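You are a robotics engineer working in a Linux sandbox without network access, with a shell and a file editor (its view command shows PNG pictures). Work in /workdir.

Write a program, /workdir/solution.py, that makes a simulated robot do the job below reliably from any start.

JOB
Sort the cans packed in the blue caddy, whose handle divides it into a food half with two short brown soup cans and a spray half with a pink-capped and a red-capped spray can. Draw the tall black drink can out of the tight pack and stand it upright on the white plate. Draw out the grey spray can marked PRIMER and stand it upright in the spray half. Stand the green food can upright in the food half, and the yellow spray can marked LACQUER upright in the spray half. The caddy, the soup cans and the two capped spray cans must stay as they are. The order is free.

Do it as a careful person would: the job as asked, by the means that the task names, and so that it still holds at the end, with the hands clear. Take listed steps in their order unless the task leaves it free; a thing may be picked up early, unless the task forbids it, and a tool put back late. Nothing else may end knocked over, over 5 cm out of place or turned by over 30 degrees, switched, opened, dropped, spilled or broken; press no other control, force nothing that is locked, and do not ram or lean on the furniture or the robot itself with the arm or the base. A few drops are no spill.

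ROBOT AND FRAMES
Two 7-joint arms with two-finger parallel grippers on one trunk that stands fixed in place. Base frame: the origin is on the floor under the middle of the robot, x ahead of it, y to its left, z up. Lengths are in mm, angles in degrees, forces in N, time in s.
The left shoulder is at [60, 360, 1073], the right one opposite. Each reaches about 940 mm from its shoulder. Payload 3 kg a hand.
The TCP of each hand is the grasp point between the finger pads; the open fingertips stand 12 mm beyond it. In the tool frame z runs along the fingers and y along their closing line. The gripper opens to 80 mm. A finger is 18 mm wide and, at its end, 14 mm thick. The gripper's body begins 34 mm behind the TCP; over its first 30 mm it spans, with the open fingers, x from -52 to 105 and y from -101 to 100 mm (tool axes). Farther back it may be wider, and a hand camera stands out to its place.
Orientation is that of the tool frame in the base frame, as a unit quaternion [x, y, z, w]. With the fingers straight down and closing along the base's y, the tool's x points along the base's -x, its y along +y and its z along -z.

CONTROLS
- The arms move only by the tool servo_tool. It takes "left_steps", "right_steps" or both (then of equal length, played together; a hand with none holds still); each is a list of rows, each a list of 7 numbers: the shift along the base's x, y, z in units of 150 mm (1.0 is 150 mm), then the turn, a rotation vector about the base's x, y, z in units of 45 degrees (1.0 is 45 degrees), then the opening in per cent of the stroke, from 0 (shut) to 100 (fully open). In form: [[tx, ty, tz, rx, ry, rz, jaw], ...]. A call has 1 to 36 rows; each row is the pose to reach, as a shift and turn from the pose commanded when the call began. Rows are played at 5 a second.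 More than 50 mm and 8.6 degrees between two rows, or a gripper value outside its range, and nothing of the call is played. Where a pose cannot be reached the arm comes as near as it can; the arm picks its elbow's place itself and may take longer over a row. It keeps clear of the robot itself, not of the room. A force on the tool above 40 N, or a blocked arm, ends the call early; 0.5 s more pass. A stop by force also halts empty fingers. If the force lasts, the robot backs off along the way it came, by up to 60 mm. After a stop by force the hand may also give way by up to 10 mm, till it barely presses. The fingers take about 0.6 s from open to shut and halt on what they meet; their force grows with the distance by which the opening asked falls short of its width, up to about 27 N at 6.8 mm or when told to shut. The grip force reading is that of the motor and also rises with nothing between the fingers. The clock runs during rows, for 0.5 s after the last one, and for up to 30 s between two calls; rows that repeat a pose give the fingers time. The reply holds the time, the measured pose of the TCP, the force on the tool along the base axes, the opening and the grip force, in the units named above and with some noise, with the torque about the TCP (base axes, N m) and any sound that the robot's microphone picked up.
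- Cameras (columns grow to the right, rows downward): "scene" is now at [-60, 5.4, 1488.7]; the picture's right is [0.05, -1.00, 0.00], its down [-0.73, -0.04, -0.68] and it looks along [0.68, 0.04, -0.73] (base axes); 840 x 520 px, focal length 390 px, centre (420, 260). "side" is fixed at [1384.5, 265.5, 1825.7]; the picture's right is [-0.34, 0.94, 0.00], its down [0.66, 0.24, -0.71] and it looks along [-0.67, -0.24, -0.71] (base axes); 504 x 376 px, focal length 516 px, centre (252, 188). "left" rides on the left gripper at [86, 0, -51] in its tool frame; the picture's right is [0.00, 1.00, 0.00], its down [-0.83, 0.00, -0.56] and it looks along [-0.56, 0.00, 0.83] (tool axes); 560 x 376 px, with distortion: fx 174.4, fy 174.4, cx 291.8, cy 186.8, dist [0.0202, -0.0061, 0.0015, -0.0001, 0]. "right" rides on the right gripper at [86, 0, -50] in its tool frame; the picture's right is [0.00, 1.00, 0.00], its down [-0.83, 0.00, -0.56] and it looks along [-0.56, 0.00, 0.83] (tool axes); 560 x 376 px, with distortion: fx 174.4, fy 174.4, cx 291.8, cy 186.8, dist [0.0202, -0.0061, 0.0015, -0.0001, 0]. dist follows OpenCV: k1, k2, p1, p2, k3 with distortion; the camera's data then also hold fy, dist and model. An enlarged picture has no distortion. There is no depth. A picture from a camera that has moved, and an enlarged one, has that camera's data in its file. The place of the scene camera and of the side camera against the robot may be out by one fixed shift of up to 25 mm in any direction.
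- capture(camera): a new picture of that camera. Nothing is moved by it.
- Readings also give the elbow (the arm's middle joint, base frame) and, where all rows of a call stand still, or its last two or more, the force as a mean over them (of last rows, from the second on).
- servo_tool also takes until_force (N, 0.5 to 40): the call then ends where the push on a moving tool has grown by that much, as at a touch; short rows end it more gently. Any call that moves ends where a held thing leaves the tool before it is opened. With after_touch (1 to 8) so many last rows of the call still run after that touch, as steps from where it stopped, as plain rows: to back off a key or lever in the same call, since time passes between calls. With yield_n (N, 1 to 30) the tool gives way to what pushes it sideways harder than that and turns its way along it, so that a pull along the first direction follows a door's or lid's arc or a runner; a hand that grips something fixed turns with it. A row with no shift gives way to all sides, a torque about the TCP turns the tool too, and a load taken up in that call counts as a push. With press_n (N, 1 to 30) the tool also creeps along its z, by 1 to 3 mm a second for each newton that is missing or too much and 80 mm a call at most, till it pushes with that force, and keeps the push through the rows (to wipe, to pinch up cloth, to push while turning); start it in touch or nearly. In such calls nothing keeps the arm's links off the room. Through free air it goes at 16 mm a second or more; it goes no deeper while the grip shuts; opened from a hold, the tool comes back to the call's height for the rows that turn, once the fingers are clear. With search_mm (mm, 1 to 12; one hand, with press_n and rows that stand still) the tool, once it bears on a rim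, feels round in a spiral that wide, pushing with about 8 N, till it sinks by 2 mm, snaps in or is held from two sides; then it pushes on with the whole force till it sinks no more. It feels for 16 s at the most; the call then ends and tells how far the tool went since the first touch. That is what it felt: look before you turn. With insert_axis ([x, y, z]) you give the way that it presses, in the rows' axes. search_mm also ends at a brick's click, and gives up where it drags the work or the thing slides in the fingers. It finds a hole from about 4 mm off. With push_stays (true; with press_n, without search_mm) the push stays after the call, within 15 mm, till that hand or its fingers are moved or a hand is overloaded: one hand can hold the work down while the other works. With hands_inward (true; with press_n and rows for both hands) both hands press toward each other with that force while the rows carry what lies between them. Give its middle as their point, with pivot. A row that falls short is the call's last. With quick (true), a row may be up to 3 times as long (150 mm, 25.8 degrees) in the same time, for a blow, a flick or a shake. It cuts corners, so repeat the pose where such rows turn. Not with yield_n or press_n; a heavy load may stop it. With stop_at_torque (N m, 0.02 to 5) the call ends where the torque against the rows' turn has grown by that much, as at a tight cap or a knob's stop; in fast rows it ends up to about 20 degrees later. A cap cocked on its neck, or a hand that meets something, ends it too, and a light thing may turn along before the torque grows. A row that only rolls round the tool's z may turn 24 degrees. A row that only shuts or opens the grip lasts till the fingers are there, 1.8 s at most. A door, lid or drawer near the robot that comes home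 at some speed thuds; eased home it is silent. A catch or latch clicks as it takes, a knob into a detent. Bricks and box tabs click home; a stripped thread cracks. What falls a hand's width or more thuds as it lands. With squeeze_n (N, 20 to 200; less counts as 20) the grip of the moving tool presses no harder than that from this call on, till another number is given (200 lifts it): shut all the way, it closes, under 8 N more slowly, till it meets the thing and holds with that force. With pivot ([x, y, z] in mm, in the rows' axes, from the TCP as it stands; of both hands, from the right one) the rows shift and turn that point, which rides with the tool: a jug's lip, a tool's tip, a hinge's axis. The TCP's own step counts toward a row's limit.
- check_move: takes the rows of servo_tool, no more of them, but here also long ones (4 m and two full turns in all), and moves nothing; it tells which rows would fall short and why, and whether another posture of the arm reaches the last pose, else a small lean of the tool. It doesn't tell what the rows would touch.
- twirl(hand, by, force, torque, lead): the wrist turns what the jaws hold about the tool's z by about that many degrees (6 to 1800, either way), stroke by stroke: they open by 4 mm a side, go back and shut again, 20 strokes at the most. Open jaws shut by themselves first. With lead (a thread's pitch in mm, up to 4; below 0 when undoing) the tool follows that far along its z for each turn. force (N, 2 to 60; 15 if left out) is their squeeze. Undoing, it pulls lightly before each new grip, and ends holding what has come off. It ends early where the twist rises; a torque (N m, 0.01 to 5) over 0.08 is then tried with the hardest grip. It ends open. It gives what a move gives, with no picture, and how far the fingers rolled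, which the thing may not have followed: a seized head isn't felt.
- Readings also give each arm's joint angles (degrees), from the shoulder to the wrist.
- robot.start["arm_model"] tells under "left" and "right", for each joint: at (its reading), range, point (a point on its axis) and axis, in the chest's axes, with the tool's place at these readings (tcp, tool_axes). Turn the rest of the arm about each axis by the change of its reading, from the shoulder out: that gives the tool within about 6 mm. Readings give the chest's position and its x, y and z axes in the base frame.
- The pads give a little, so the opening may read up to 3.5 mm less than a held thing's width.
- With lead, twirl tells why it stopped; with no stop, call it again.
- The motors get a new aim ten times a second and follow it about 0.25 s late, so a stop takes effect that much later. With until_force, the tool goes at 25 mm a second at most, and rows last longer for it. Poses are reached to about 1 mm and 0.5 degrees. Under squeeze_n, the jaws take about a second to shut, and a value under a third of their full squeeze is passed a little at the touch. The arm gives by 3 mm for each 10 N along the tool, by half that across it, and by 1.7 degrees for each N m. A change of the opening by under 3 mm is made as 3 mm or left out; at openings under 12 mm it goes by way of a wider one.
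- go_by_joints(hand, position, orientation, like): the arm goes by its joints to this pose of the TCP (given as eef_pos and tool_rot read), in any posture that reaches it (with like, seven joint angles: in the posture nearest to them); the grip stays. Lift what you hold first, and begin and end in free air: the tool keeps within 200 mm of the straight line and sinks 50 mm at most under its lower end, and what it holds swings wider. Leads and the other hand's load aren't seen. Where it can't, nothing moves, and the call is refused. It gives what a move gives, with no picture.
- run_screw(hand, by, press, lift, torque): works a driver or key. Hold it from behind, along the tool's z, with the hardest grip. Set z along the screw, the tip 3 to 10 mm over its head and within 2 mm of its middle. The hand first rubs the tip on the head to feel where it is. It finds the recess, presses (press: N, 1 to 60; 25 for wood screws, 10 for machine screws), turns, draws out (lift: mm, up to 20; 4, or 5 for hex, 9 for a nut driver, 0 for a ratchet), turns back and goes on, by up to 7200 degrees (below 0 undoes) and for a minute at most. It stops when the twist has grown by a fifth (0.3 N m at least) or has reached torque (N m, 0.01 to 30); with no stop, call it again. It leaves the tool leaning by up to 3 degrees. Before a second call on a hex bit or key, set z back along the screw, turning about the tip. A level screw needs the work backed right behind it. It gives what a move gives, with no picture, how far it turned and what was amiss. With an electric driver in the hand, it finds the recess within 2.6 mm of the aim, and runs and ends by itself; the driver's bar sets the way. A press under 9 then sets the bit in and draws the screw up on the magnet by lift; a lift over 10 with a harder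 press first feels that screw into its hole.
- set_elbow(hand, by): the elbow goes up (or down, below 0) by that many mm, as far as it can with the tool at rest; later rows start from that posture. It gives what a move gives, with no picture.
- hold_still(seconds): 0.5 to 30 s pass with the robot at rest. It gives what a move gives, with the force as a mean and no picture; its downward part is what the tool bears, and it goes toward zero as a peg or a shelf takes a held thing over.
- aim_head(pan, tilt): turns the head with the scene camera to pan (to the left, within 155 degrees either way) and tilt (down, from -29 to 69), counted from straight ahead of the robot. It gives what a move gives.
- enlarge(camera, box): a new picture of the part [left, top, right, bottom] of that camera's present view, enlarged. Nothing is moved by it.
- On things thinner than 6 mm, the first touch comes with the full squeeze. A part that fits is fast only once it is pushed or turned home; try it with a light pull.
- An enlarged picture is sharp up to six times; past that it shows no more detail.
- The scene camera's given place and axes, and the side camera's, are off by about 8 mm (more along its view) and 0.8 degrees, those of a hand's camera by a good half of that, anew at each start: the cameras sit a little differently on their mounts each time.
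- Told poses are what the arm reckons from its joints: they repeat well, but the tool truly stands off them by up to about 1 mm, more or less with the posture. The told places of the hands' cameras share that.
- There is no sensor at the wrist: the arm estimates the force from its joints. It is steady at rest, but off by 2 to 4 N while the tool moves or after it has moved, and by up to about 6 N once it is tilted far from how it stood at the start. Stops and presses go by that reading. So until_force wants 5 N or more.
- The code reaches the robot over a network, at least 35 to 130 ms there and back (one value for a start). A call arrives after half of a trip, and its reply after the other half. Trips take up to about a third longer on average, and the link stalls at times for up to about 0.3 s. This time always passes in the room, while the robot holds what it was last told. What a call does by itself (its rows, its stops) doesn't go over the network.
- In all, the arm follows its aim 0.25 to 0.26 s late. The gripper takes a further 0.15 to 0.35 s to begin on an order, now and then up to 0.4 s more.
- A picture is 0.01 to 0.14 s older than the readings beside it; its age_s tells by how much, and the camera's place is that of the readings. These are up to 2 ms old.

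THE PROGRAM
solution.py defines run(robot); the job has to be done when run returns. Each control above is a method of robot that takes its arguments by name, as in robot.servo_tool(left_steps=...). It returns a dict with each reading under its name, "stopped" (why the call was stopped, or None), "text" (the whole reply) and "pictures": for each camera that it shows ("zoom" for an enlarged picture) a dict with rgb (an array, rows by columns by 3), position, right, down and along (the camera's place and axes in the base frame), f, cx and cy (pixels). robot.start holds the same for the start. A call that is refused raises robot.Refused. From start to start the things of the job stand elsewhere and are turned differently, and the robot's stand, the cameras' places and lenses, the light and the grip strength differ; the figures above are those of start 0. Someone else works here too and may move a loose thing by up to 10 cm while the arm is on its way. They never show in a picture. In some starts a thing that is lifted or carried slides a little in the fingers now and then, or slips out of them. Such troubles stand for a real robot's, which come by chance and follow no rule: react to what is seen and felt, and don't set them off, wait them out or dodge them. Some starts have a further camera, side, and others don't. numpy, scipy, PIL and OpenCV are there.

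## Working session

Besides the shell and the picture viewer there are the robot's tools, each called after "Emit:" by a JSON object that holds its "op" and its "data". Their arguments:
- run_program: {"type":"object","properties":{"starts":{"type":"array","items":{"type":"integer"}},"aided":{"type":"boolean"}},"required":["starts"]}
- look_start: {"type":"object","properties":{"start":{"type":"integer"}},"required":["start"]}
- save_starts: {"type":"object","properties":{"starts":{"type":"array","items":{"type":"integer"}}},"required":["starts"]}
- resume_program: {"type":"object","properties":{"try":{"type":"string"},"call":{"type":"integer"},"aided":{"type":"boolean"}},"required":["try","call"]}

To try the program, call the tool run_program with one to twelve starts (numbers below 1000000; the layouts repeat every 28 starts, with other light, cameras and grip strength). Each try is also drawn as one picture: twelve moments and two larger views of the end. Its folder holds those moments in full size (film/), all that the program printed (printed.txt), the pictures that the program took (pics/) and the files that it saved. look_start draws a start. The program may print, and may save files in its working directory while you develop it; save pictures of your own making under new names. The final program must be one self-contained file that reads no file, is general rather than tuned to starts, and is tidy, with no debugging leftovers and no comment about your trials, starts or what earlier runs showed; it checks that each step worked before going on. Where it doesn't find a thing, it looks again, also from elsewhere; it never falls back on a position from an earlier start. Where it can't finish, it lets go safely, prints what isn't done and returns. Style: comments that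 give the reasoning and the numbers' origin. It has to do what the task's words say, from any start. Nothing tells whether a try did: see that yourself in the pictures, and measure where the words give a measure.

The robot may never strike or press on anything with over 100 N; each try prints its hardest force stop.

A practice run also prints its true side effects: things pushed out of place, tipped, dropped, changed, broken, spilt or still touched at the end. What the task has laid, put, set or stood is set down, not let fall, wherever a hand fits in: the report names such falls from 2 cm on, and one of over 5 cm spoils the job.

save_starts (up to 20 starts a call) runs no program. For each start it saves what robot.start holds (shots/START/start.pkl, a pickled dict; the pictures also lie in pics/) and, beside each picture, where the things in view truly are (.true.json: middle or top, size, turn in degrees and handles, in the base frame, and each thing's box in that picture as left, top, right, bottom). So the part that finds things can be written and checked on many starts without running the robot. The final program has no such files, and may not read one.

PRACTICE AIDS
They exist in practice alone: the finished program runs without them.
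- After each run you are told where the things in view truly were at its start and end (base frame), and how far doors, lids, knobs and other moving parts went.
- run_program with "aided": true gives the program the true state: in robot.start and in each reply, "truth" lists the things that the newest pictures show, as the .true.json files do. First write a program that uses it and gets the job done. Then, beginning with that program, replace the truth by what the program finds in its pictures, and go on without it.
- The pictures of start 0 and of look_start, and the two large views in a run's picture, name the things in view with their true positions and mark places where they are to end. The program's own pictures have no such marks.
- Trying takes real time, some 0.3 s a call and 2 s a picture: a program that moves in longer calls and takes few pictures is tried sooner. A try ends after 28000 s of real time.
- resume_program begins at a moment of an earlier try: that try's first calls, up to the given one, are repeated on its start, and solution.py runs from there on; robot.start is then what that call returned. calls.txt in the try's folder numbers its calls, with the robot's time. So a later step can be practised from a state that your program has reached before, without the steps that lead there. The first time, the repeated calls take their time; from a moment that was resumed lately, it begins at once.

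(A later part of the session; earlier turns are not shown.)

```bash
cd /workdir/fin; ls; wc -l main.py; awk 'length>120' main.py; cat main.py | sed -n 1,420p
```

```text
debug.py
lg.py
main.py
main_v1.py
main_v2.py
main_v3.py
main_v4.py
margins.py
mock.py
ov.py
t_cad.py
t_cf.py
t_cf2.py
t_cf3.py
t_cf4.py
t_far.py
t_far2.py
t_g5.py
t_gj.py
t_gr.py
t_gr2.py
t_gr3.py
t_m19.py
t_old.py
t_pl.py
t_rand.py
t_rand2.py
t_sl.py
t_sl2.py
t_sl3.py
t_sl4.py
t_v.py
1148 main.py
"""Sort the cans of the blue caddy.

Lengths are in mm, angles in degrees. All measuring is done with the two hand
cameras: each is first aligned on its own fingers, then outline models of the
things are fitted to its pictures.

The order follows from the room there is. The spray half can be reached from the
side only at its free end, where the handle slopes down. So the lacquer goes in
there and is shifted along from above, and the primer follows it. With the primer
and the drink gone, the food half has room for the green can and the fingers.
"""
from contextlib import suppress
from itertools import product
from typing import NamedTuple

import cv2
import numpy as np
from scipy.spatial.transform import Rotation

UP = np.array([0.0, 0.0, 1.0])


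class Trouble(Exception):
    """A step did not go as planned; the caller lets go, looks again and starts it anew."""


class Impasse(Trouble):
    """The things, as they were seen, leave no way to do a step."""


def unit(v):
    return v / (np.linalg.norm(v, axis=-1, keepdims=True) + 1e-9)


def apart(a, b):
    """Distance in the level plane."""
    return np.linalg.norm((a - b)[..., :2], axis=-1)


def about_z(degrees):
    return Rotation.from_rotvec(np.multiply.outer(degrees, UP), degrees=True).as_matrix()


def grid(*ranges):
    return np.array(list(product(*ranges)), float)


def span(half, step):
    return np.arange(-half, half + step / 2, step)


def circle(radius, height, count=20):
    angles = np.linspace(0, 2 * np.pi, count, endpoint=False)
    return np.column_stack([radius * np.cos(angles), radius * np.sin(angles), np.full(count, height)])


def along_lines(lines, count):
    """Evenly spread points on straight lines, and the direction of the line at each."""
    lines = np.asarray(lines, float)
    run = lines[:, 1] - lines[:, 0]
    points = lines[:, :1] + ((np.arange(count) + 0.5) / count)[:, None] * run[:, None]
    return points.reshape(-1, 3), np.repeat(unit(run), count, axis=0)


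def climb(score, start, steps, rounds=4):
    """Pattern search: go to the best neighbour till none is better, then halve the steps."""
    best = np.array(start, float)
    moves = grid(*[(0, -s, s) if s else (0,) for s in steps])
    for _ in range(rounds):
        for _ in range(6):
            scores = score(best + moves)
            best = best + moves[scores.argmax()]
            if scores.argmax() == 0:
                break
        moves /= 2
    return best, scores.max()


def best_of(score, candidates, keep):
    """The candidates that score highest; taken in batches to bound the memory."""
    batches = np.array_split(candidates, len(candidates) // 2000 + 1)
    scores = np.concatenate([score(batch) for batch in batches])
    return candidates[np.argsort(-scores)[:keep]]


# ---------------------------------------------------------------- the things

class Shape:
    """A round thing, described by (radius, height) pairs from its foot up.

    profile: the solid, for clearances.
    limbs:   stretches of the profile whose outline shows, each with a number of samples.
    rings:   (radius, height, slope) of circular edges; slope is how fast the face
             above narrows: 0 for a printed edge, FLAT for a rim seen all round.
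    paints:  (radius, height, slope, colour) of bands that tell it from its like.
    """

    def __init__(self, profile, limbs, rings, paints):
        self.profile = np.array(profile, float)
        self.radius = self.profile[0, 0]
        self.limbs = np.array([(r0 + t * (r1 - r0), h0 + t * (h1 - h0), (r0 - r1) / (h1 - h0), side)
                               for (r0, h0), (r1, h1), count in limbs
                               for t in (np.arange(count) + 0.5) / count
                               for side in (-1, 1)]).reshape(-1, 4)
        self.rings = self._circles(rings, 11)
        self.paints = [(self._circles([band[:3]], 24), band[3]) for band in paints]

    @staticmethod
    def _circles(circles, step):
        return np.array([(r, h, slope, np.radians(angle)) for r, h, slope in circles
                         for angle in span(176 if slope else 66, step * (1 if r > 15 else 3))])

    def distance(self, points):
        """Distance of points, counted from the foot, to the solid; negative inside."""
        flat = np.stack([np.hypot(points[..., 0], points[..., 1]), points[..., 2]], -1)
        nearest = np.inf
        for a, b in zip(self.profile, self.profile[1:]):
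            along = np.clip((flat - a) @ (b - a) / ((b - a) @ (b - a)), 0, 1)
            nearest = np.minimum(nearest, np.linalg.norm(flat - a - along[..., None] * (b - a), axis=-1))
        inside = flat[..., 0] < np.interp(flat[..., 1], self.profile[:-1, 1], self.profile[:-1, 0], right=0)
        return np.where(inside, -nearest, nearest)


FLAT = 1e3
# Sizes and label heights, as measured on the things.
SPRAY_CAN = dict(profile=[(32, 0), (32, 160.2), (19.5, 179), (8.5, 184), (8.5, 200.5), (0, 200.5)],
                 limbs=[((32, 95), (32, 158), 9), ((32, 160.2), (19.5, 179), 3), ((8.3, 189), (8.3, 199), 2)],
                 rings=[(32, 151.3, 0), (31.8, 160, 0.665), (7.8, 199.8, FLAT)])
FOOD_CAN = dict(profile=[(37.5, 0), (37.5, 110), (0, 110)],
                limbs=[((36.8, 50), (36.8, 102), 6)], rings=[(37.7, 109.3, FLAT)])
SOUP = Shape(**FOOD_CAN, paints=[(20, 108, FLAT, 'pale')])
SHAPES = {
    'lacquer': Shape(**SPRAY_CAN, paints=[(32, 143, 0, 'yellow'), (32, 130, 0, 'yellow'), (24, 172, 0.665, 'pale')]),
    'primer': Shape(**SPRAY_CAN, paints=[(32, 143, 0, 'pale'), (32, 130, 0, 'pale'), (24, 172, 0.665, 'pale')]),
    'drink can': Shape([(33, 0), (33, 151), (28, 160), (28, 166), (0, 166)],
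                       [((33, 95), (33, 150), 7)], [(33, 143.3, 0), (27.2, 165.5, FLAT)],
                       [(33, 135, 0, 'dark'), (33, 120, 0, 'dark'), (15, 164, FLAT, 'pale')]),
    'green can': Shape(**FOOD_CAN, paints=[(37, 98, 0, 'green'), (37, 60, 0, 'green'), (20, 108, FLAT, 'pale')]),
    'soup can': SOUP,
    'other soup can': SOUP,
    'red cap': Shape([(33, 0), (33, 177), (0, 177)], [((33, 135), (33, 172), 4)], [(31, 174, FLAT)],
                     [(24, 177, FLAT, 'red')]),
    # The pink-capped can leans a little, so its solid is taken wider than its cap.
    'pink cap': Shape([(32, 0), (32, 221), (0, 221)], [((28.5, 175), (28.5, 212), 4)], [(26, 217, FLAT)],
                      [(20, 220, FLAT, 'pink')]),
    'plate': Shape([(100, 0), (100, 20), (0, 20)], [], [(100, 19.5, FLAT)],
                   [(85, 17, FLAT, 'pale'), (60, 8, FLAT, 'pale')]),
}
PACKED = ('red cap', 'pink cap', 'primer', 'drink can', 'soup can', 'other soup can')
LOOSE = ('lacquer', 'green can', 'plate')
PLATE_WELL = 6

# The caddy, as measured on it, in its own frame: the origin is on the worktop under
# its middle, x runs across the divider, away from the robot, and y along it.
RIM_X, RIM_Y, RIM_Z = 130, 180, 118.5
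FLOOR_X, FLOOR_Y, FLOOR_Z = 108.5, 158, 4


def rim_lines(outward, height):
    """The four straight stretches of the caddy's rim, so far out from its outer edge."""
    x, y = RIM_X + outward, RIM_Y + outward
    return ([[(s * x, 30 - y, height), (s * x, y - 30, height)] for s in (-1, 1)]
            + [[(30 - x, s * y, height), (x - 30, s * y, height)] for s in (-1, 1)])


# The rim and the handle's top and slopes are rounded: middle lines and radii of these bars.
HANDLE = ([[(0, 0, 205), (0, s * 95, 205)] for s in (-1, 1)]
          + [[(0, s * 170, 114.5), (0, s * 115, 182)] for s in (-1, 1)])
BARS = along_lines(rim_lines(-3.5, 116) + HANDLE, 12)
BAR_RADII = np.repeat([3, 6], 48)[:, None]
ON_CADDY = along_lines(rim_lines(-12, 114) + HANDLE, 5)[0]
OFF_CADDY = along_lines(rim_lines(20, 116), 6)[0]


def caddy_distance(points):
    """Distance of points in the caddy's frame to its walls and its divider; negative inside."""
    x, y, z = abs(points[..., 0]), abs(points[..., 1]), points[..., 2]
    flare = np.clip((z - FLOOR_Z) / (RIM_Z - FLOOR_Z), 0, 1)

    def both(a, b):
        return np.where((a > 0) & (b > 0), np.hypot(a, b), np.maximum(a, b))

    def outside(half_x, half_y, corner=25):
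        return both(x - half_x + corner, y - half_y + corner) - corner

    # The walls lean out by 14 mm inside and, with the rim, by 16 mm outside.
    wall = np.maximum(-outside(FLOOR_X + 14 * flare, FLOOR_Y + 14 * flare),
                      outside(RIM_X - 16 * (1 - flare), RIM_Y - 16 * (1 - flare)))
    # The divider is 14 mm thick and 211 mm high, and falls to the rim at 51 degrees.
    edge = np.maximum.reduce([z - 211.5, 0.631 * (z - 211.5) + 0.776 * (y - 101.6), y - 177])
    return np.minimum(both(wall, z - RIM_Z), both(edge, x - 7))


# ---------------------------------------------------------------- the hand

def tool_axes(yaw, pitch):
    """Fingers that point along `yaw`, `pitch` below level, and close along a level line."""
    return Rotation.from_euler('yz', [90 + pitch, yaw], degrees=True).as_matrix()


def frame_points(x, y, z, step=10):
    """Points round the rectangle x[0]..x[1], y[0]..y[1] in the plane z."""
    xs, ys = (np.linspace(a, b, int(np.ceil((b - a) / step)) + 1) for a, b in (x, y))
    return np.vstack([grid(xs, y, [z]), grid(x, ys, [z])])


# Cuts through the gripper in tool axes, as measured on it. A finger: (z, inner and
# outer face counted from its pad, half width). The body: (z, half in x, half in y).
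FINGER_CUTS = [(11.7, 0, 13.3, 9), (3, 0, 13.3, 9), (-6, 0, 13.3, 9),
               (-14, 9, 18, 10), (-23, 11, 24, 10.5), (-34, 11, 24, 10.5)]
BODY_CUTS = [(-34, 4, 94), (-34, 15, 94), (-38, 17, 98), (-48, 19, 101), (-60, 21, 101),
             (-75, 22, 101), (-90, 24, 101), (-105, 27, 101), (-125, 30, 92)]
CAMERA_BOX = grid(*[span(12, 8)] * 3) @ Rotation.from_euler('y', 34, degrees=True).as_matrix() + [91, 0, -65]
BODY = np.vstack([frame_points((-x, x), (-y, y), z) for z, x, y in BODY_CUTS]
                 + [circle(r, z) for r, z in ((44, -110), (46, -135), (48, -160), (52, -185), (55, -210))]
                 + [frame_points((-52, -31), (-15, 15), z) for z in (-45, -65, -85)]
                 + [CAMERA_BOX, np.linspace([22, 0, -95], [80, 0, -67], 8)])
WRIST, WRIST_RADIUS = 210, 130      # behind the TCP; the last link swings 88 mm wide round it

# Edges of an open finger that face the hand's camera. Each is ordered so that the
# white plastic lies on the same side.
FINGER_EDGES = np.array([
    [(8.75, 49.4, 10.6), (8.75, 54.5, 10.6)], [(8.75, 54.5, 10.3), (8.75, 54.6, -5.2)],
    [(8.75, 56.2, -5.4), (10.5, 65.7, -22.45)], [(-10, 56.8, -21), (-8.75, 47.9, -5.4)],
    [(-8.75, 47.9, -5.4), (8.75, 48.3, -5.1)], [(8.75, 49.6, -5.1), (8.75, 49.4, 10.6)]])


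def finger_cuts(width):
    """For each of the two fingers, the points of its cuts at this opening."""
    return [[frame_points((-half, half), (width / 2 + inner, width / 2 + outer), z) * [1, side, 1]
             for z, inner, outer, half in FINGER_CUTS] for side in (-1, 1)]


class Grip(NamedTuple):
    """A way to hold a can: the fingers aim at its axis at `height`, `beyond` the TCP."""
    height: float
    beyond: float
    pitch: float
    opening: float      # on the way in
    release: float      # on the way out
    behind: float       # how far short of the can the hand stands to look at it

    def pose(self, foot, yaw, back=0):
        axes = tool_axes(yaw, self.pitch)
        return foot + self.height * UP - (self.beyond + back) * axes[:, 2], axes


# A spray can's shoulder lies 40 mm under its button, and the palm 46 mm behind the
# fingertips. From above, the fingers thus get only 4 mm of the can's side (PINCH); at 45
# degrees they get 17 mm while the palm clears the button and the camera clears the rim.
# The narrow openings are for the pack and for the gap between the handle and the rim.
SPRAY_GRIP = Grip(152, 5, 45, 76.5, 72, 70)
PINCH = Grip(156.5, 12, 85, 80, 72, 0)
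DRINK_GRIP = Grip(143, 4, 60, 80, 80, 70)
FOOD_GRIP = Grip(92, 3, 85, 80, 80, 70)


# ---------------------------------------------------------------- pictures

# Hue (degrees), saturation and value ranges, wide enough for a colour cast and for shade.
COLOURS = {'blue': ((200, 245), (0.4, 1), (0.08, 1)), 'yellow': ((25, 60), (0.55, 1), (0.15, 1)),
           'green': ((75, 155), (0.3, 1), (0.12, 1)), 'red': ((340, 375), (0.6, 1), (0.15, 1)),
           'pink': ((305, 360), (0.2, 0.62), (0.25, 1)), 'pale': ((0, 360), (0, 0.28), (0.25, 1)),
           'dark': ((0, 360), (0, 1), (0, 0.27))}


class View:
    """A picture, where its camera stood, and what can be read off at any point in space."""

    def __init__(self, picture, tool=None):
        self.rgb = picture['rgb'].astype(np.float32)
        self.tool = tool
        self.eye = np.array(picture['position'], float)
        self.axes = np.column_stack([picture['right'], picture['down'], picture['along']])
        self.focal = np.array([picture['f'], picture.get('fy', picture['f'])])
        self.centre = np.array([picture['cx'], picture['cy']]) - 0.5
        self.dist = picture.get('dist', np.zeros(5))
        self.open = np.ones(self.rgb.shape[:2], np.float32)     # 0 where the hand hides the room
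        self.maps = {}

    def mount(self, eye, axes, width):
        """Place a hand's camera by its pose in tool axes, and blank out the fingers and the palm."""
        tcp, tool = self.tool
        self.eye, self.axes = tcp + tool @ eye, tool @ axes
        for cuts in finger_cuts(width):
            for pair in zip(cuts, cuts[1:]):
                self.blank(np.vstack(pair) @ tool.T + tcp)
        self.open[int(self.project(tcp + tool @ [15, 0, -33])[1]):] = 0
        self.open = cv2.erode(self.open, np.ones((7, 7)), borderValue=0)

    def blank(self, points):
        """Leave out of account what lies behind the convex solid with these corners."""
        cv2.fillConvexPoly(self.open, cv2.convexHull(self.project(points).round().astype(np.int32)), 0)

    def pixels(self, local):
        """Pixels of points in the camera's axes; those behind it or far aside land outside."""
        depth = np.maximum(local[..., 2], 1e-3)
        x, y = np.clip(local[..., 0] / depth, -2, 2), np.clip(local[..., 1] / depth, -2, 2)
        k1, k2, p1, p2, k3 = self.dist
        rr = x * x + y * y
        radial = 1 + rr * (k1 + rr * (k2 + rr * k3))
        lens = np.stack([x * radial + 2 * p1 * x * y + p2 * (rr + 2 * x * x),
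                         y * radial + 2 * p2 * x * y + p1 * (rr + 2 * y * y)], -1)
        return lens * self.focal + self.centre

    def project(self, points):
        return self.pixels((points - self.eye) @ self.axes)

    @staticmethod
    def sample(image, pixels):
        return cv2.remap(image, pixels.astype(np.float32), None, cv2.INTER_LINEAR)

    def slopes(self):
        smooth = cv2.GaussianBlur(self.rgb, (0, 0), 0.7)
        return cv2.Sobel(smooth, -1, 1, 0) / 8, cv2.Sobel(smooth, -1, 0, 1) / 8

    def edge_map(self, blur):
        """Edges as vectors at twice their angle: so light-to-dark and dark-to-light agree,
        and texture without a direction sums to nothing. Strong edges level off at 1."""
        if blur not in self.maps:
            gx, gy = self.slopes()
            field = np.dstack([(gx * gx - gy * gy).mean(-1), (2 * gx * gy).mean(-1)])
            strength = np.sqrt(np.linalg.norm(field, axis=-1, keepdims=True))
            field /= (strength + 1e-3) * (strength + 6)
            self.maps[blur] = cv2.GaussianBlur(field, (0, 0), blur) if blur else field
        return self.maps[blur]

    def colour_map(self, colour):
        if colour not in self.maps:
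            hsv = cv2.cvtColor(cv2.GaussianBlur(self.rgb / 255, (0, 0), 0.8), cv2.COLOR_RGB2HSV)
            (h0, h1), (s0, s1), (v0, v1) = COLOURS[colour]
            hue, sat, val = cv2.split(hsv)
            inside = ((hue - h0) % 360 <= h1 - h0) & (sat >= s0) & (sat <= s1) & (val >= v0) & (val <= v1 + 1e-3)
            self.maps[colour] = cv2.GaussianBlur(inside.astype(np.float32), (0, 0), 1.5)
        return self.maps[colour]

    def edges_at(self, points, directions, blur):
        """How well an edge runs through each point in its direction, and whether it is in view."""
        pixels = self.project(points)
        dx, dy = np.moveaxis(unit(self.project(points + directions) - pixels), -1, 0)
        field = self.sample(self.edge_map(blur), pixels)
        return field[..., 0] * (dy * dy - dx * dx) - field[..., 1] * 2 * dx * dy, self.sample(self.open, pixels)

    def colour_at(self, points, colour):
        pixels = self.project(points)
        return self.sample(self.colour_map(colour), pixels), self.sample(self.open, pixels)


def share(readings, least):
    """Mean of (value, weight) readings for each candidate. Fewer than `least` points
    count as that many, so that a thing that is hardly in view cannot score."""
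    total = sum((value * weight).sum(-1) for value, weight in readings)
    return total / np.maximum(sum(weight.sum(-1) for _, weight in readings), least)


class Sight:
    """Candidate places of an upright round thing, as one camera sees them."""

    def __init__(self, view, feet):
        self.feet = feet[:, None]
        self.eye_height = view.eye[2] - self.feet[..., 2]
        self.eye_range = apart(view.eye, self.feet) + 1e-6
        self.near = unit((view.eye - self.feet) * [1, 1, 0])

    def _horizon(self, radius, height, slope):
        """Cosine of the angle round the axis up to which a face is turned to the camera."""
        return (radius - slope * (self.eye_height - height)) / self.eye_range

    def _at(self, radius, height, angle):
        out = np.cos(angle)[..., None] * self.near + np.sin(angle)[..., None] * np.cross(UP, self.near)
        return self.feet + radius[:, None] * out + height[:, None] * UP, out

    def circles(self, table):
        """Points, their directions, and whether they face the camera."""
        radius, height, slope, angle = table.T
        points, out = self._at(radius, height, angle)
        faces = np.cos(angle) > np.minimum(self._horizon(radius, height, slope), radius / self.eye_range) + 0.1
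        return points, np.cross(UP, out), faces

    def outline(self, shape):
        radius, height, slope, side = shape.limbs.T
        horizon = self._horizon(radius, height, slope)
        points, out = self._at(radius, height, side * np.arccos(np.clip(horizon, -1, 1)))
        limbs = points, UP - slope[:, None] * out, abs(horizon) < 0.8
        return [np.concatenate(pair, axis=1) for pair in zip(limbs, self.circles(shape.rings))]


def edge_score(shape, views, feet, blur=0):
    readings = []
    for view in views:
        points, directions, faces = Sight(view, feet).outline(shape)
        value, weight = view.edges_at(points, directions, blur)
        readings.append((value, weight * faces))
    return share(readings, 20 * len(views))


def paint_score(shape, views, feet):
    scores = []
    for table, colour in shape.paints:
        readings = []
        for view in views:
            points, _, faces = Sight(view, feet).circles(table)
            value, weight = view.colour_at(points, colour)
            readings.append((value, weight * faces))
        scores.append(share(readings, 2 * len(views)))
    return np.mean(scores, axis=0)


def likeness(shape, views, feet, blur=0):
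    """Outline and colour together; the outline weighs more, as colours have lookalikes."""
    return edge_score(shape, views, feet, blur) + 0.4 * paint_score(shape, views, feet)


def search(shape, views, feet, steps=(1.5, 1.5, 0)):
    """The best of the given places of the foot, refined, and its likeness."""
    starts = best_of(lambda f: likeness(shape, views, f, blur=1.5), feet, 8)
    fits = np.array([climb(lambda f: edge_score(shape, views, f), start, steps, 3)[0] for start in starts])
    scores = likeness(shape, views, fits)
    return fits[scores.argmax()], scores.max()
```

```bash
cd /workdir/fin; sed -n 420,800p main.py
```

```text
def label_print(shape, view, foot):
    """A band over the top edge of a can's near side, which the caddy never hides, unrolled
    into a unit vector of its steps in brightness. Steps of the logarithm hardly change
    with the light."""
    run = np.cumsum([0, *np.linalg.norm(np.diff(shape.profile, axis=0), axis=1)])
    radii, heights = (np.interp(run[1] + np.arange(-15, 20), run, column) for column in shape.profile.T)
    table = np.array([(r, h, 0, angle) for r, h in zip(radii, heights) for angle in np.radians(span(36, 4))])
    points = Sight(view, foot[None]).circles(table)[0].reshape(len(heights), -1, 3)
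    strip = cv2.GaussianBlur(np.log(view.sample(view.rgb, view.project(points)) + 20), (0, 0), 1)
    return unit(np.tanh(8 * np.diff(strip, axis=0)).ravel())


def align_on_fingers(views):
    """The true place and axes of a hand's camera in tool axes.

    The open fingers stand still in the pictures while the room moves, so the median
    over a few pictures leaves their edges alone.
    """
    view = views[0]
    tcp, tool = view.tool
    eye, axes = (view.eye - tcp) @ tool, tool.T @ view.axes
    slope = np.median([np.dstack([g.mean(-1) for g in v.slopes()]) for v in views], axis=0)
    slope /= np.linalg.norm(slope, axis=-1, keepdims=True) + 15
    edges = np.concatenate([FINGER_EDGES, FINGER_EDGES[:, ::-1] * [1, -1, 1]])
    points, directions = along_lines((edges - eye) @ axes, 6)

    def score(errors, image):
        roll = about_z(errors[:, 3])
        pixels = view.pixels((points - errors[:, None, :3]) @ roll)
        run = unit(view.pixels((points + directions - errors[:, None, :3]) @ roll) - pixels)
        across = view.sample(image, pixels)
        return (across[..., 1] * run[..., 0] - across[..., 0] * run[..., 1]).mean(-1)

    # The mount is told to about 4 mm, less well along the view; the range is three times that.
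    rough = cv2.GaussianBlur(slope, (0, 0), 1.5)
    start = best_of(lambda e: score(e, rough), grid(span(12, 1.5), span(12, 1.5), span(20, 2), [0]), 1)[0]
    error, _ = climb(lambda e: score(e, slope), start, (0.8, 0.8, 0.8, 0.4))
    return eye + axes @ error[:3], axes @ about_z(error[3])


def on_caddy(poses, points):
    """Points of the caddy's frame in the base frame, for each caddy pose (x, y, z, yaw)."""
    return points @ about_z(-poses[:, 3]) + poses[:, None, :3]


def find_caddy_roughly(views):
    """The pose, anywhere within the arms' reach, that is blue inside the rim and not outside."""
    def score(poses):
        on, off = on_caddy(poses, ON_CADDY), on_caddy(poses, OFF_CADDY)
        return (share([view.colour_at(on, 'blue') for view in views], 20 * len(views))
                - share([view.colour_at(off, 'blue') for view in views], 1))

    everywhere = grid(range(400, 951, 20), range(-500, 501, 20), range(680, 1001, 30), (-25, 0, 25))
    fits = [climb(score, start, (10, 10, 15, 8), 3) for start in best_of(score, everywhere, 8)]
    return max(fits, key=lambda fit: fit[1])


def fit_caddy(views, near):
    """The pose at which the upper outlines of the rim and the handle lie on edges."""
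    def score(poses, blur):
        points, directions = on_caddy(poses, BARS[0]), BARS[1] @ about_z(-poses[:, 3])
        readings = []
        for view in views:
            aside = unit(np.cross(directions, points - view.eye))
            readings.append(view.edges_at(points + aside * np.sign(aside[..., 2:]) * BAR_RADII, directions, blur))
        return share(readings, 32 * len(views))

    around = near + grid(span(16, 4), span(16, 4), span(20, 4), span(4, 2))
    fits = [climb(lambda p: score(p, 0), start, (1.5, 1.5, 1.5, 0.5))
            for start in best_of(lambda p: score(p, 1.5), around, 6)]
    return max(fits, key=lambda fit: fit[1])


# ---------------------------------------------------------------- what is known

# A thing in plain view has a likeness of 0.55 (a tin's lid on a pale worktop) to 1.1.
# Clutter stays under LIKELY in a set of pictures. In a single one it may near SURE, but
# hardly at the very place where the thing was. The plate needs more, as any pale face
# earns the 0.4 for its colour.
LIKELY, SURE, PLATE_EXTRA = 0.46, 0.6, 0.2
CADDY_SEEN = 0.35       # its outline scores about 0.6 in the right place and 0.2 elsewhere


class Scene:
    """The caddy's pose and the feet of the things, as last seen."""

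    def __init__(self, caddy):
        self.caddy = caddy
        self.feet = {}
        self.seen = set()       # the things that stood upright at the latest look for them
        self.wall = -np.inf     # the caddy frame's y up to which the room is known to be free

    def move_caddy(self, pose):
        riding = {name: self.to_caddy(foot) for name, foot in self.feet.items() if self.inside(foot)}
        self.caddy = pose
        self.feet.update({name: self.to_base(foot) for name, foot in riding.items()})

    def to_base(self, points):
        return np.asarray(points) @ about_z(-self.caddy[3]) + self.caddy[:3]

    def to_caddy(self, points):
        return (points - self.caddy[:3]) @ about_z(self.caddy[3])

    def above(self, point, height):
        return np.array([*point[:2], self.caddy[2] + height])

    def inside(self, points):
        return (abs(self.to_caddy(points)[..., :2]) < [RIM_X, RIM_Y]).all(-1)

    def standing(self, name, points):
        """The points brought down to what the thing would stand on there."""
        height = np.where(self.inside(points), FLOOR_Z, 0)
        if name != 'plate' and 'plate' in self.feet:
            height = np.where(apart(points, self.feet['plate']) < 60, PLATE_WELL, height)
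        return np.concatenate([points[..., :2], self.caddy[2] + height[..., None]], -1)

    def room_for(self, name, feet):
        """The gap that the thing would keep to the other cans. Only the plate may lie under one."""
        gaps = [apart(feet, foot) - SHAPES[name].radius - SHAPES[other].radius
                for other, foot in self.feet.items() if other != name and 'plate' not in (name, other)]
        return np.min(gaps + [np.full(feet.shape[:-1], np.inf)], axis=0)

    def locate(self, name, views, places):
        """Search the pictures for a thing at those of the places that are free, and note it if seen."""
        feet = self.standing(name, places)
        feet = feet[self.room_for(name, feet) > -10]
        if len(feet) == 0:
            return False
        foot, score = search(SHAPES[name], views, feet)
        backed = len(views) > 1 or (name in self.feet and apart(foot, self.feet[name]) < 10)
        if score < (LIKELY if backed else SURE) + PLATE_EXTRA * (name == 'plate'):
            return False
        self.feet[name] = foot
        self.seen.add(name)
        return True

    def follow(self, name, views):
        """Search round the last place. Someone may move a loose thing by 100 mm; a can in
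        the caddy gets only as far as a slip takes it, and has lookalikes close by."""
        reach = 45 if self.inside(self.feet[name]) else 120
        return self.locate(name, views, self.feet[name] + grid(span(reach, 3), span(reach, 3), [0]))

    def unmoved(self, name, view):
        """Whether a can is still in its place, seen from close by. In so flat a view a
        millimetre in height passes for several in distance, so the height is left free."""
        around = self.feet[name] + grid(span(45, 3), span(45, 3), span(3, 3))
        foot, score = search(SHAPES[name], [view], around, steps=(1.5, 1.5, 1.5))
        return score > LIKELY and apart(foot, self.feet[name]) < 12

    def distance(self, points, skip):
        """Distance of points to the nearest obstacle other than the thing `skip`."""
        local = self.to_caddy(points)
        return np.minimum.reduce(
            [caddy_distance(local), local[..., 2], local[..., 1] - self.wall]
            + [SHAPES[name].distance(points - foot) for name, foot in self.feet.items() if name != skip])

    def clearance(self, name, grip, yaw):
        """How near the open hand comes to anything else on its way in to a can."""
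        hand = np.vstack([BODY, *sum(finger_cuts(grip.opening), [])])
        poses = [grip.pose(self.feet[name], yaw, back) for back in (0, 20, 40, 60)]
        tcp, axes = poses[-1]
        wrist = self.to_caddy(tcp - WRIST * axes[:, 2])[1] - WRIST_RADIUS - self.wall
        return min(wrist, self.distance(np.array([hand @ axes.T + tcp for tcp, axes in poses]), name).min())

    def route(self, name, start, goal):
        """The lowest of the straight and the two square ways for a can: its corner and its height.

        The foot keeps 25 mm over everything, which allows for a slide in the fingers, and
        does not sink on the way, in case something has been moved into it.
        """
        a, b = self.to_caddy(start), self.to_caddy(goal)
        base = np.vstack([circle(SHAPES[name].radius * part, 0) for part in (0.5, 1)])
        routes = []
        for corner in self.to_base([(a + b) / 2, (a[0], b[1], 0), (b[0], a[1], 0)]):
            way = np.vstack([np.linspace(start, corner, 25), np.linspace(corner, goal, 25)])
            swept = (way * [1, 1, 0])[:, None] + base
            routes += [(corner, height) for height in range(max(50, round(a[2])), 260, 10)
                       if self.distance(swept + (self.caddy[2] + height - 17) * UP, name).min() >= 8][:1]
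        if not routes:
            raise Impasse(f'there is no clear way for the {name}')
        return min(routes, key=lambda route: route[1])


# ---------------------------------------------------------------- the arms

class Link:
    """The robot, and its latest readings."""

    def __init__(self, robot):
        self.robot, self.readings = robot, robot.start

    def call(self, control, **arguments):
        try:
            reply = getattr(self.robot, control)(**arguments)
        except self.robot.Refused as refusal:
            raise Trouble(f'{control} was refused: {refusal}') from refusal
        if 'left_eef_pos' in reply:
            self.readings = reply
        return reply


class Arm:
    """One arm with its gripper and camera. A pose is (TCP, tool axes as columns)."""

    def __init__(self, link, side):
        self.link, self.side = link, side
        self.opening = 80       # as asked; it goes with every row
        self.camera = None      # its place and axes in tool axes
        self.load = None

    @property
    def pose(self):
        readings = self.link.readings
        return (np.array(readings[f'{self.side}_eef_pos']),
                Rotation.from_quat(readings[f'{self.side}_tool_rot']).as_matrix())

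    @property
    def width(self):
        return self.link.readings[f'{self.side}_gripper_width']

    @property
    def joints(self):
        return np.array(self.link.readings[f'{self.side}_joint angles'])

    def _way_to(self, pose):
        tcp, axes = self.pose
        return pose[0] - tcp, Rotation.from_matrix(pose[1] @ axes.T).as_rotvec(degrees=True)

    def _steps(self, ways):
        rows = [[*(shift / 150).tolist(), *(turn / 45).tolist(), self.opening / 0.8] for shift, turn in ways]
        return {f'{self.side}_steps': rows}

    def _play(self, ways, **options):
        """Play rows. Tells whether the touch that was asked for ended them; any other stop is trouble."""
        stopped = self.link.call('servo_tool', **self._steps(ways), **options)['stopped']
        if not stopped:
            return False
        if 'as was asked' in stopped:
            return True
        if self.load and 'left the tool' in stopped:
            self.load.lost = True
        raise Trouble(stopped)

    def _travel(self, pose, step, **options):
        """Go straight, at most `step` mm and 8 degrees a row, in as many calls as that takes."""
        def rows_needed(shift, turn):
            return int(max(np.linalg.norm(shift) / step, np.linalg.norm(turn) / 8)) + 1

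        for _ in range(rows_needed(*self._way_to(pose)) // 35 + 1):
            shift, turn = self._way_to(pose)
            count = rows_needed(shift, turn)
            parts = np.arange(1, min(count, 36) + 1) / count
            if self._play([(shift * part, turn * part) for part in parts], **options):
                return True
        return False

    def move(self, pose, step=45, within=3):
        """Go to a pose and check the arrival; `within` is in mm and in degrees."""
        for _ in range(2):
            self._travel(pose, step)
            if max(map(np.linalg.norm, self._way_to(pose))) <= within:
                return
        raise Trouble(f'the {self.side} arm fell short of a pose')

    def feel(self, pose, force):
        """Creep towards a pose, at 20 mm a second, and tell whether the hand met something."""
        return self._travel(pose, 4, until_force=force)

    def set_opening(self, opening):
        self.opening = opening
        self._play([(np.zeros(3), np.zeros(3))] * 4)

    def reaches(self, poses):
        ways = [self._way_to(pose) for pose in poses]
        return 'fall short' not in self.link.call('check_move', **self._steps(ways))['text']

    def roll_elbow(self, low, high):
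        """Bring the upper arm's roll into a range, against the shoulder's turn; the tool stays.

        The joints go straight, so it is done in steps: in one of 30 degrees the tool sags by 4 mm.
        """
        for _ in range(8):
            readings, joints = self.link.readings, self.joints
            if low <= joints[2] <= high:
                return
            step = np.copysign(30, joints[2] - high) * np.array([1, 0, -1, 0, 0, 0, 0])
            self.link.call('go_by_joints', hand=self.side, position=readings[f'{self.side}_eef_pos'],
                           orientation=readings[f'{self.side}_tool_rot'], like=(joints + step).tolist())
            if abs(self.joints[2] - joints[2]) < 1:     # the arm has no nearer posture here
                return

    def look(self):
        view = View(self.link.call('capture', camera=self.side)['pictures'][self.side], self.pose)
        if self.camera:
            view.mount(*self.camera, self.width)
        return view

    def align(self, views):
        """Find the camera's true mount from its first pictures, and correct these."""
        self.camera = align_on_fingers(views)
        for view in views:
            view.mount(*self.camera, self.width)


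class Load:
    """A can in the fingers."""

    def __init__(self, arm, name, grip, yaw):
        self.arm, self.name, self.grip, self.yaw = arm, name, grip, yaw
        self.slide = 0          # how far it has sunk in the fingers
        self.lost = False
        self.trail = []         # the poses that lead back to where it stood
        self.label = label_print(SHAPES[name], arm.look(), self.foot)

    @property
    def foot(self):
        tcp, axes = self.arm.pose
        return tcp + self.grip.beyond * axes[:, 2] - (self.grip.height + self.slide) * UP

    @property
    def firm(self):
        """Whether the pads are on its full width; they give by about 1 mm."""
        return abs(self.arm.width + 0.7 - 2 * SHAPES[self.name].radius) < 2

    def pose(self, foot):
        return self.grip.pose(foot + self.slide * UP, self.yaw)

    def measure_slide(self):
        """Find the height at which the outline fits and the label looks as it did in the grip."""
        shape, view, slides = SHAPES[self.name], self.arm.look(), np.arange(-3, 29)
        feet = self.foot + np.outer(self.slide - slides, UP)
        matches = edge_score(shape, [view], feet) + [label_print(shape, view, foot) @ self.label for foot in feet]
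        self.slide = max(0, slides[matches.argmax()])

    def check(self):
        """A slide of 6 mm costs a third of the side that the fingers have of a can."""
        self.measure_slide()
        if not self.firm or self.slide > 6:
            raise Trouble(f'the {self.name} slid in the fingers')

    def look_past(self):
        """A picture with the can blanked out, so that its print is not taken for edges behind it."""
        view = self.arm.look()
        view.blank(self.foot + np.vstack([circle(r + 4, h) for r, h in SHAPES[self.name].profile - [0, 4]]))
        return view

    def carry_to(self, foot, yaw, step=25):
        self.trail.append(self.arm.pose)
        self.yaw = yaw
        self.arm.move(self.pose(foot), step)


# ---------------------------------------------------------------- the job

FREE = 300      # over the worktop: at this height the hand clears the tallest can by 40 mm
SHOULDERS = {'left': (60, 360), 'right': (60, -360)}
STEEP_REACH = 780       # from the shoulder, of a hand that points down and is to lift a can over the rim
HIGH = 1250     # over the floor: above the height at which the hands start
PARKS = {'left': (320, 360, HIGH), 'right': (320, -360, HIGH)}      # just in front of the shoulders
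# Where each hand surveys from: (x, y, z) in the caddy's frame, yaw and pitch. The left
# one sees into the caddy, the right one the worktop beside it. The first place of
# each is also its gate between the work and its park, well clear of the pillar.
TOURS = {'left': [((-40, 60, 360), 0, 90), ((-20, 0, 340), -70, 90),
                  ((-60, -120, 340), -30, 80), ((40, -20, 330), 0, 90)],
         'right': [((-100, -290, 360), 0, 85), ((-20, -300, 340), -60, 90),
                   ((0, -250, 330), 0, 90), ((-20, -220, 340), 80, 90)]}
# At the spray half's free end, 5 mm from the far wall and 12 mm from the end wall: only
# there does the hand's body get past the handle's slope.
END_SLOT = (FLOOR_X - 37.5, 44 - FLOOR_Y, FLOOR_Z)
GOALS = {'lacquer': 'in the spray half', 'primer': 'in the spray half',
         'drink can': 'on the plate', 'green can': 'in the food half'}
# Ranges of the upper arm's roll. The turn into the end slot swings the elbow out, and the
# forearm into the pillar, unless it begins UPRIGHT; TUCKED at the grip leads to that.
# Only from NEUTRAL does the arm fold back to its park without the shoulder spinning round.
TUCKED, UPRIGHT, NEUTRAL = (-50, -10), (-50, 10), (-15, 20)
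ATTEMPTS = 8


class Job:
```

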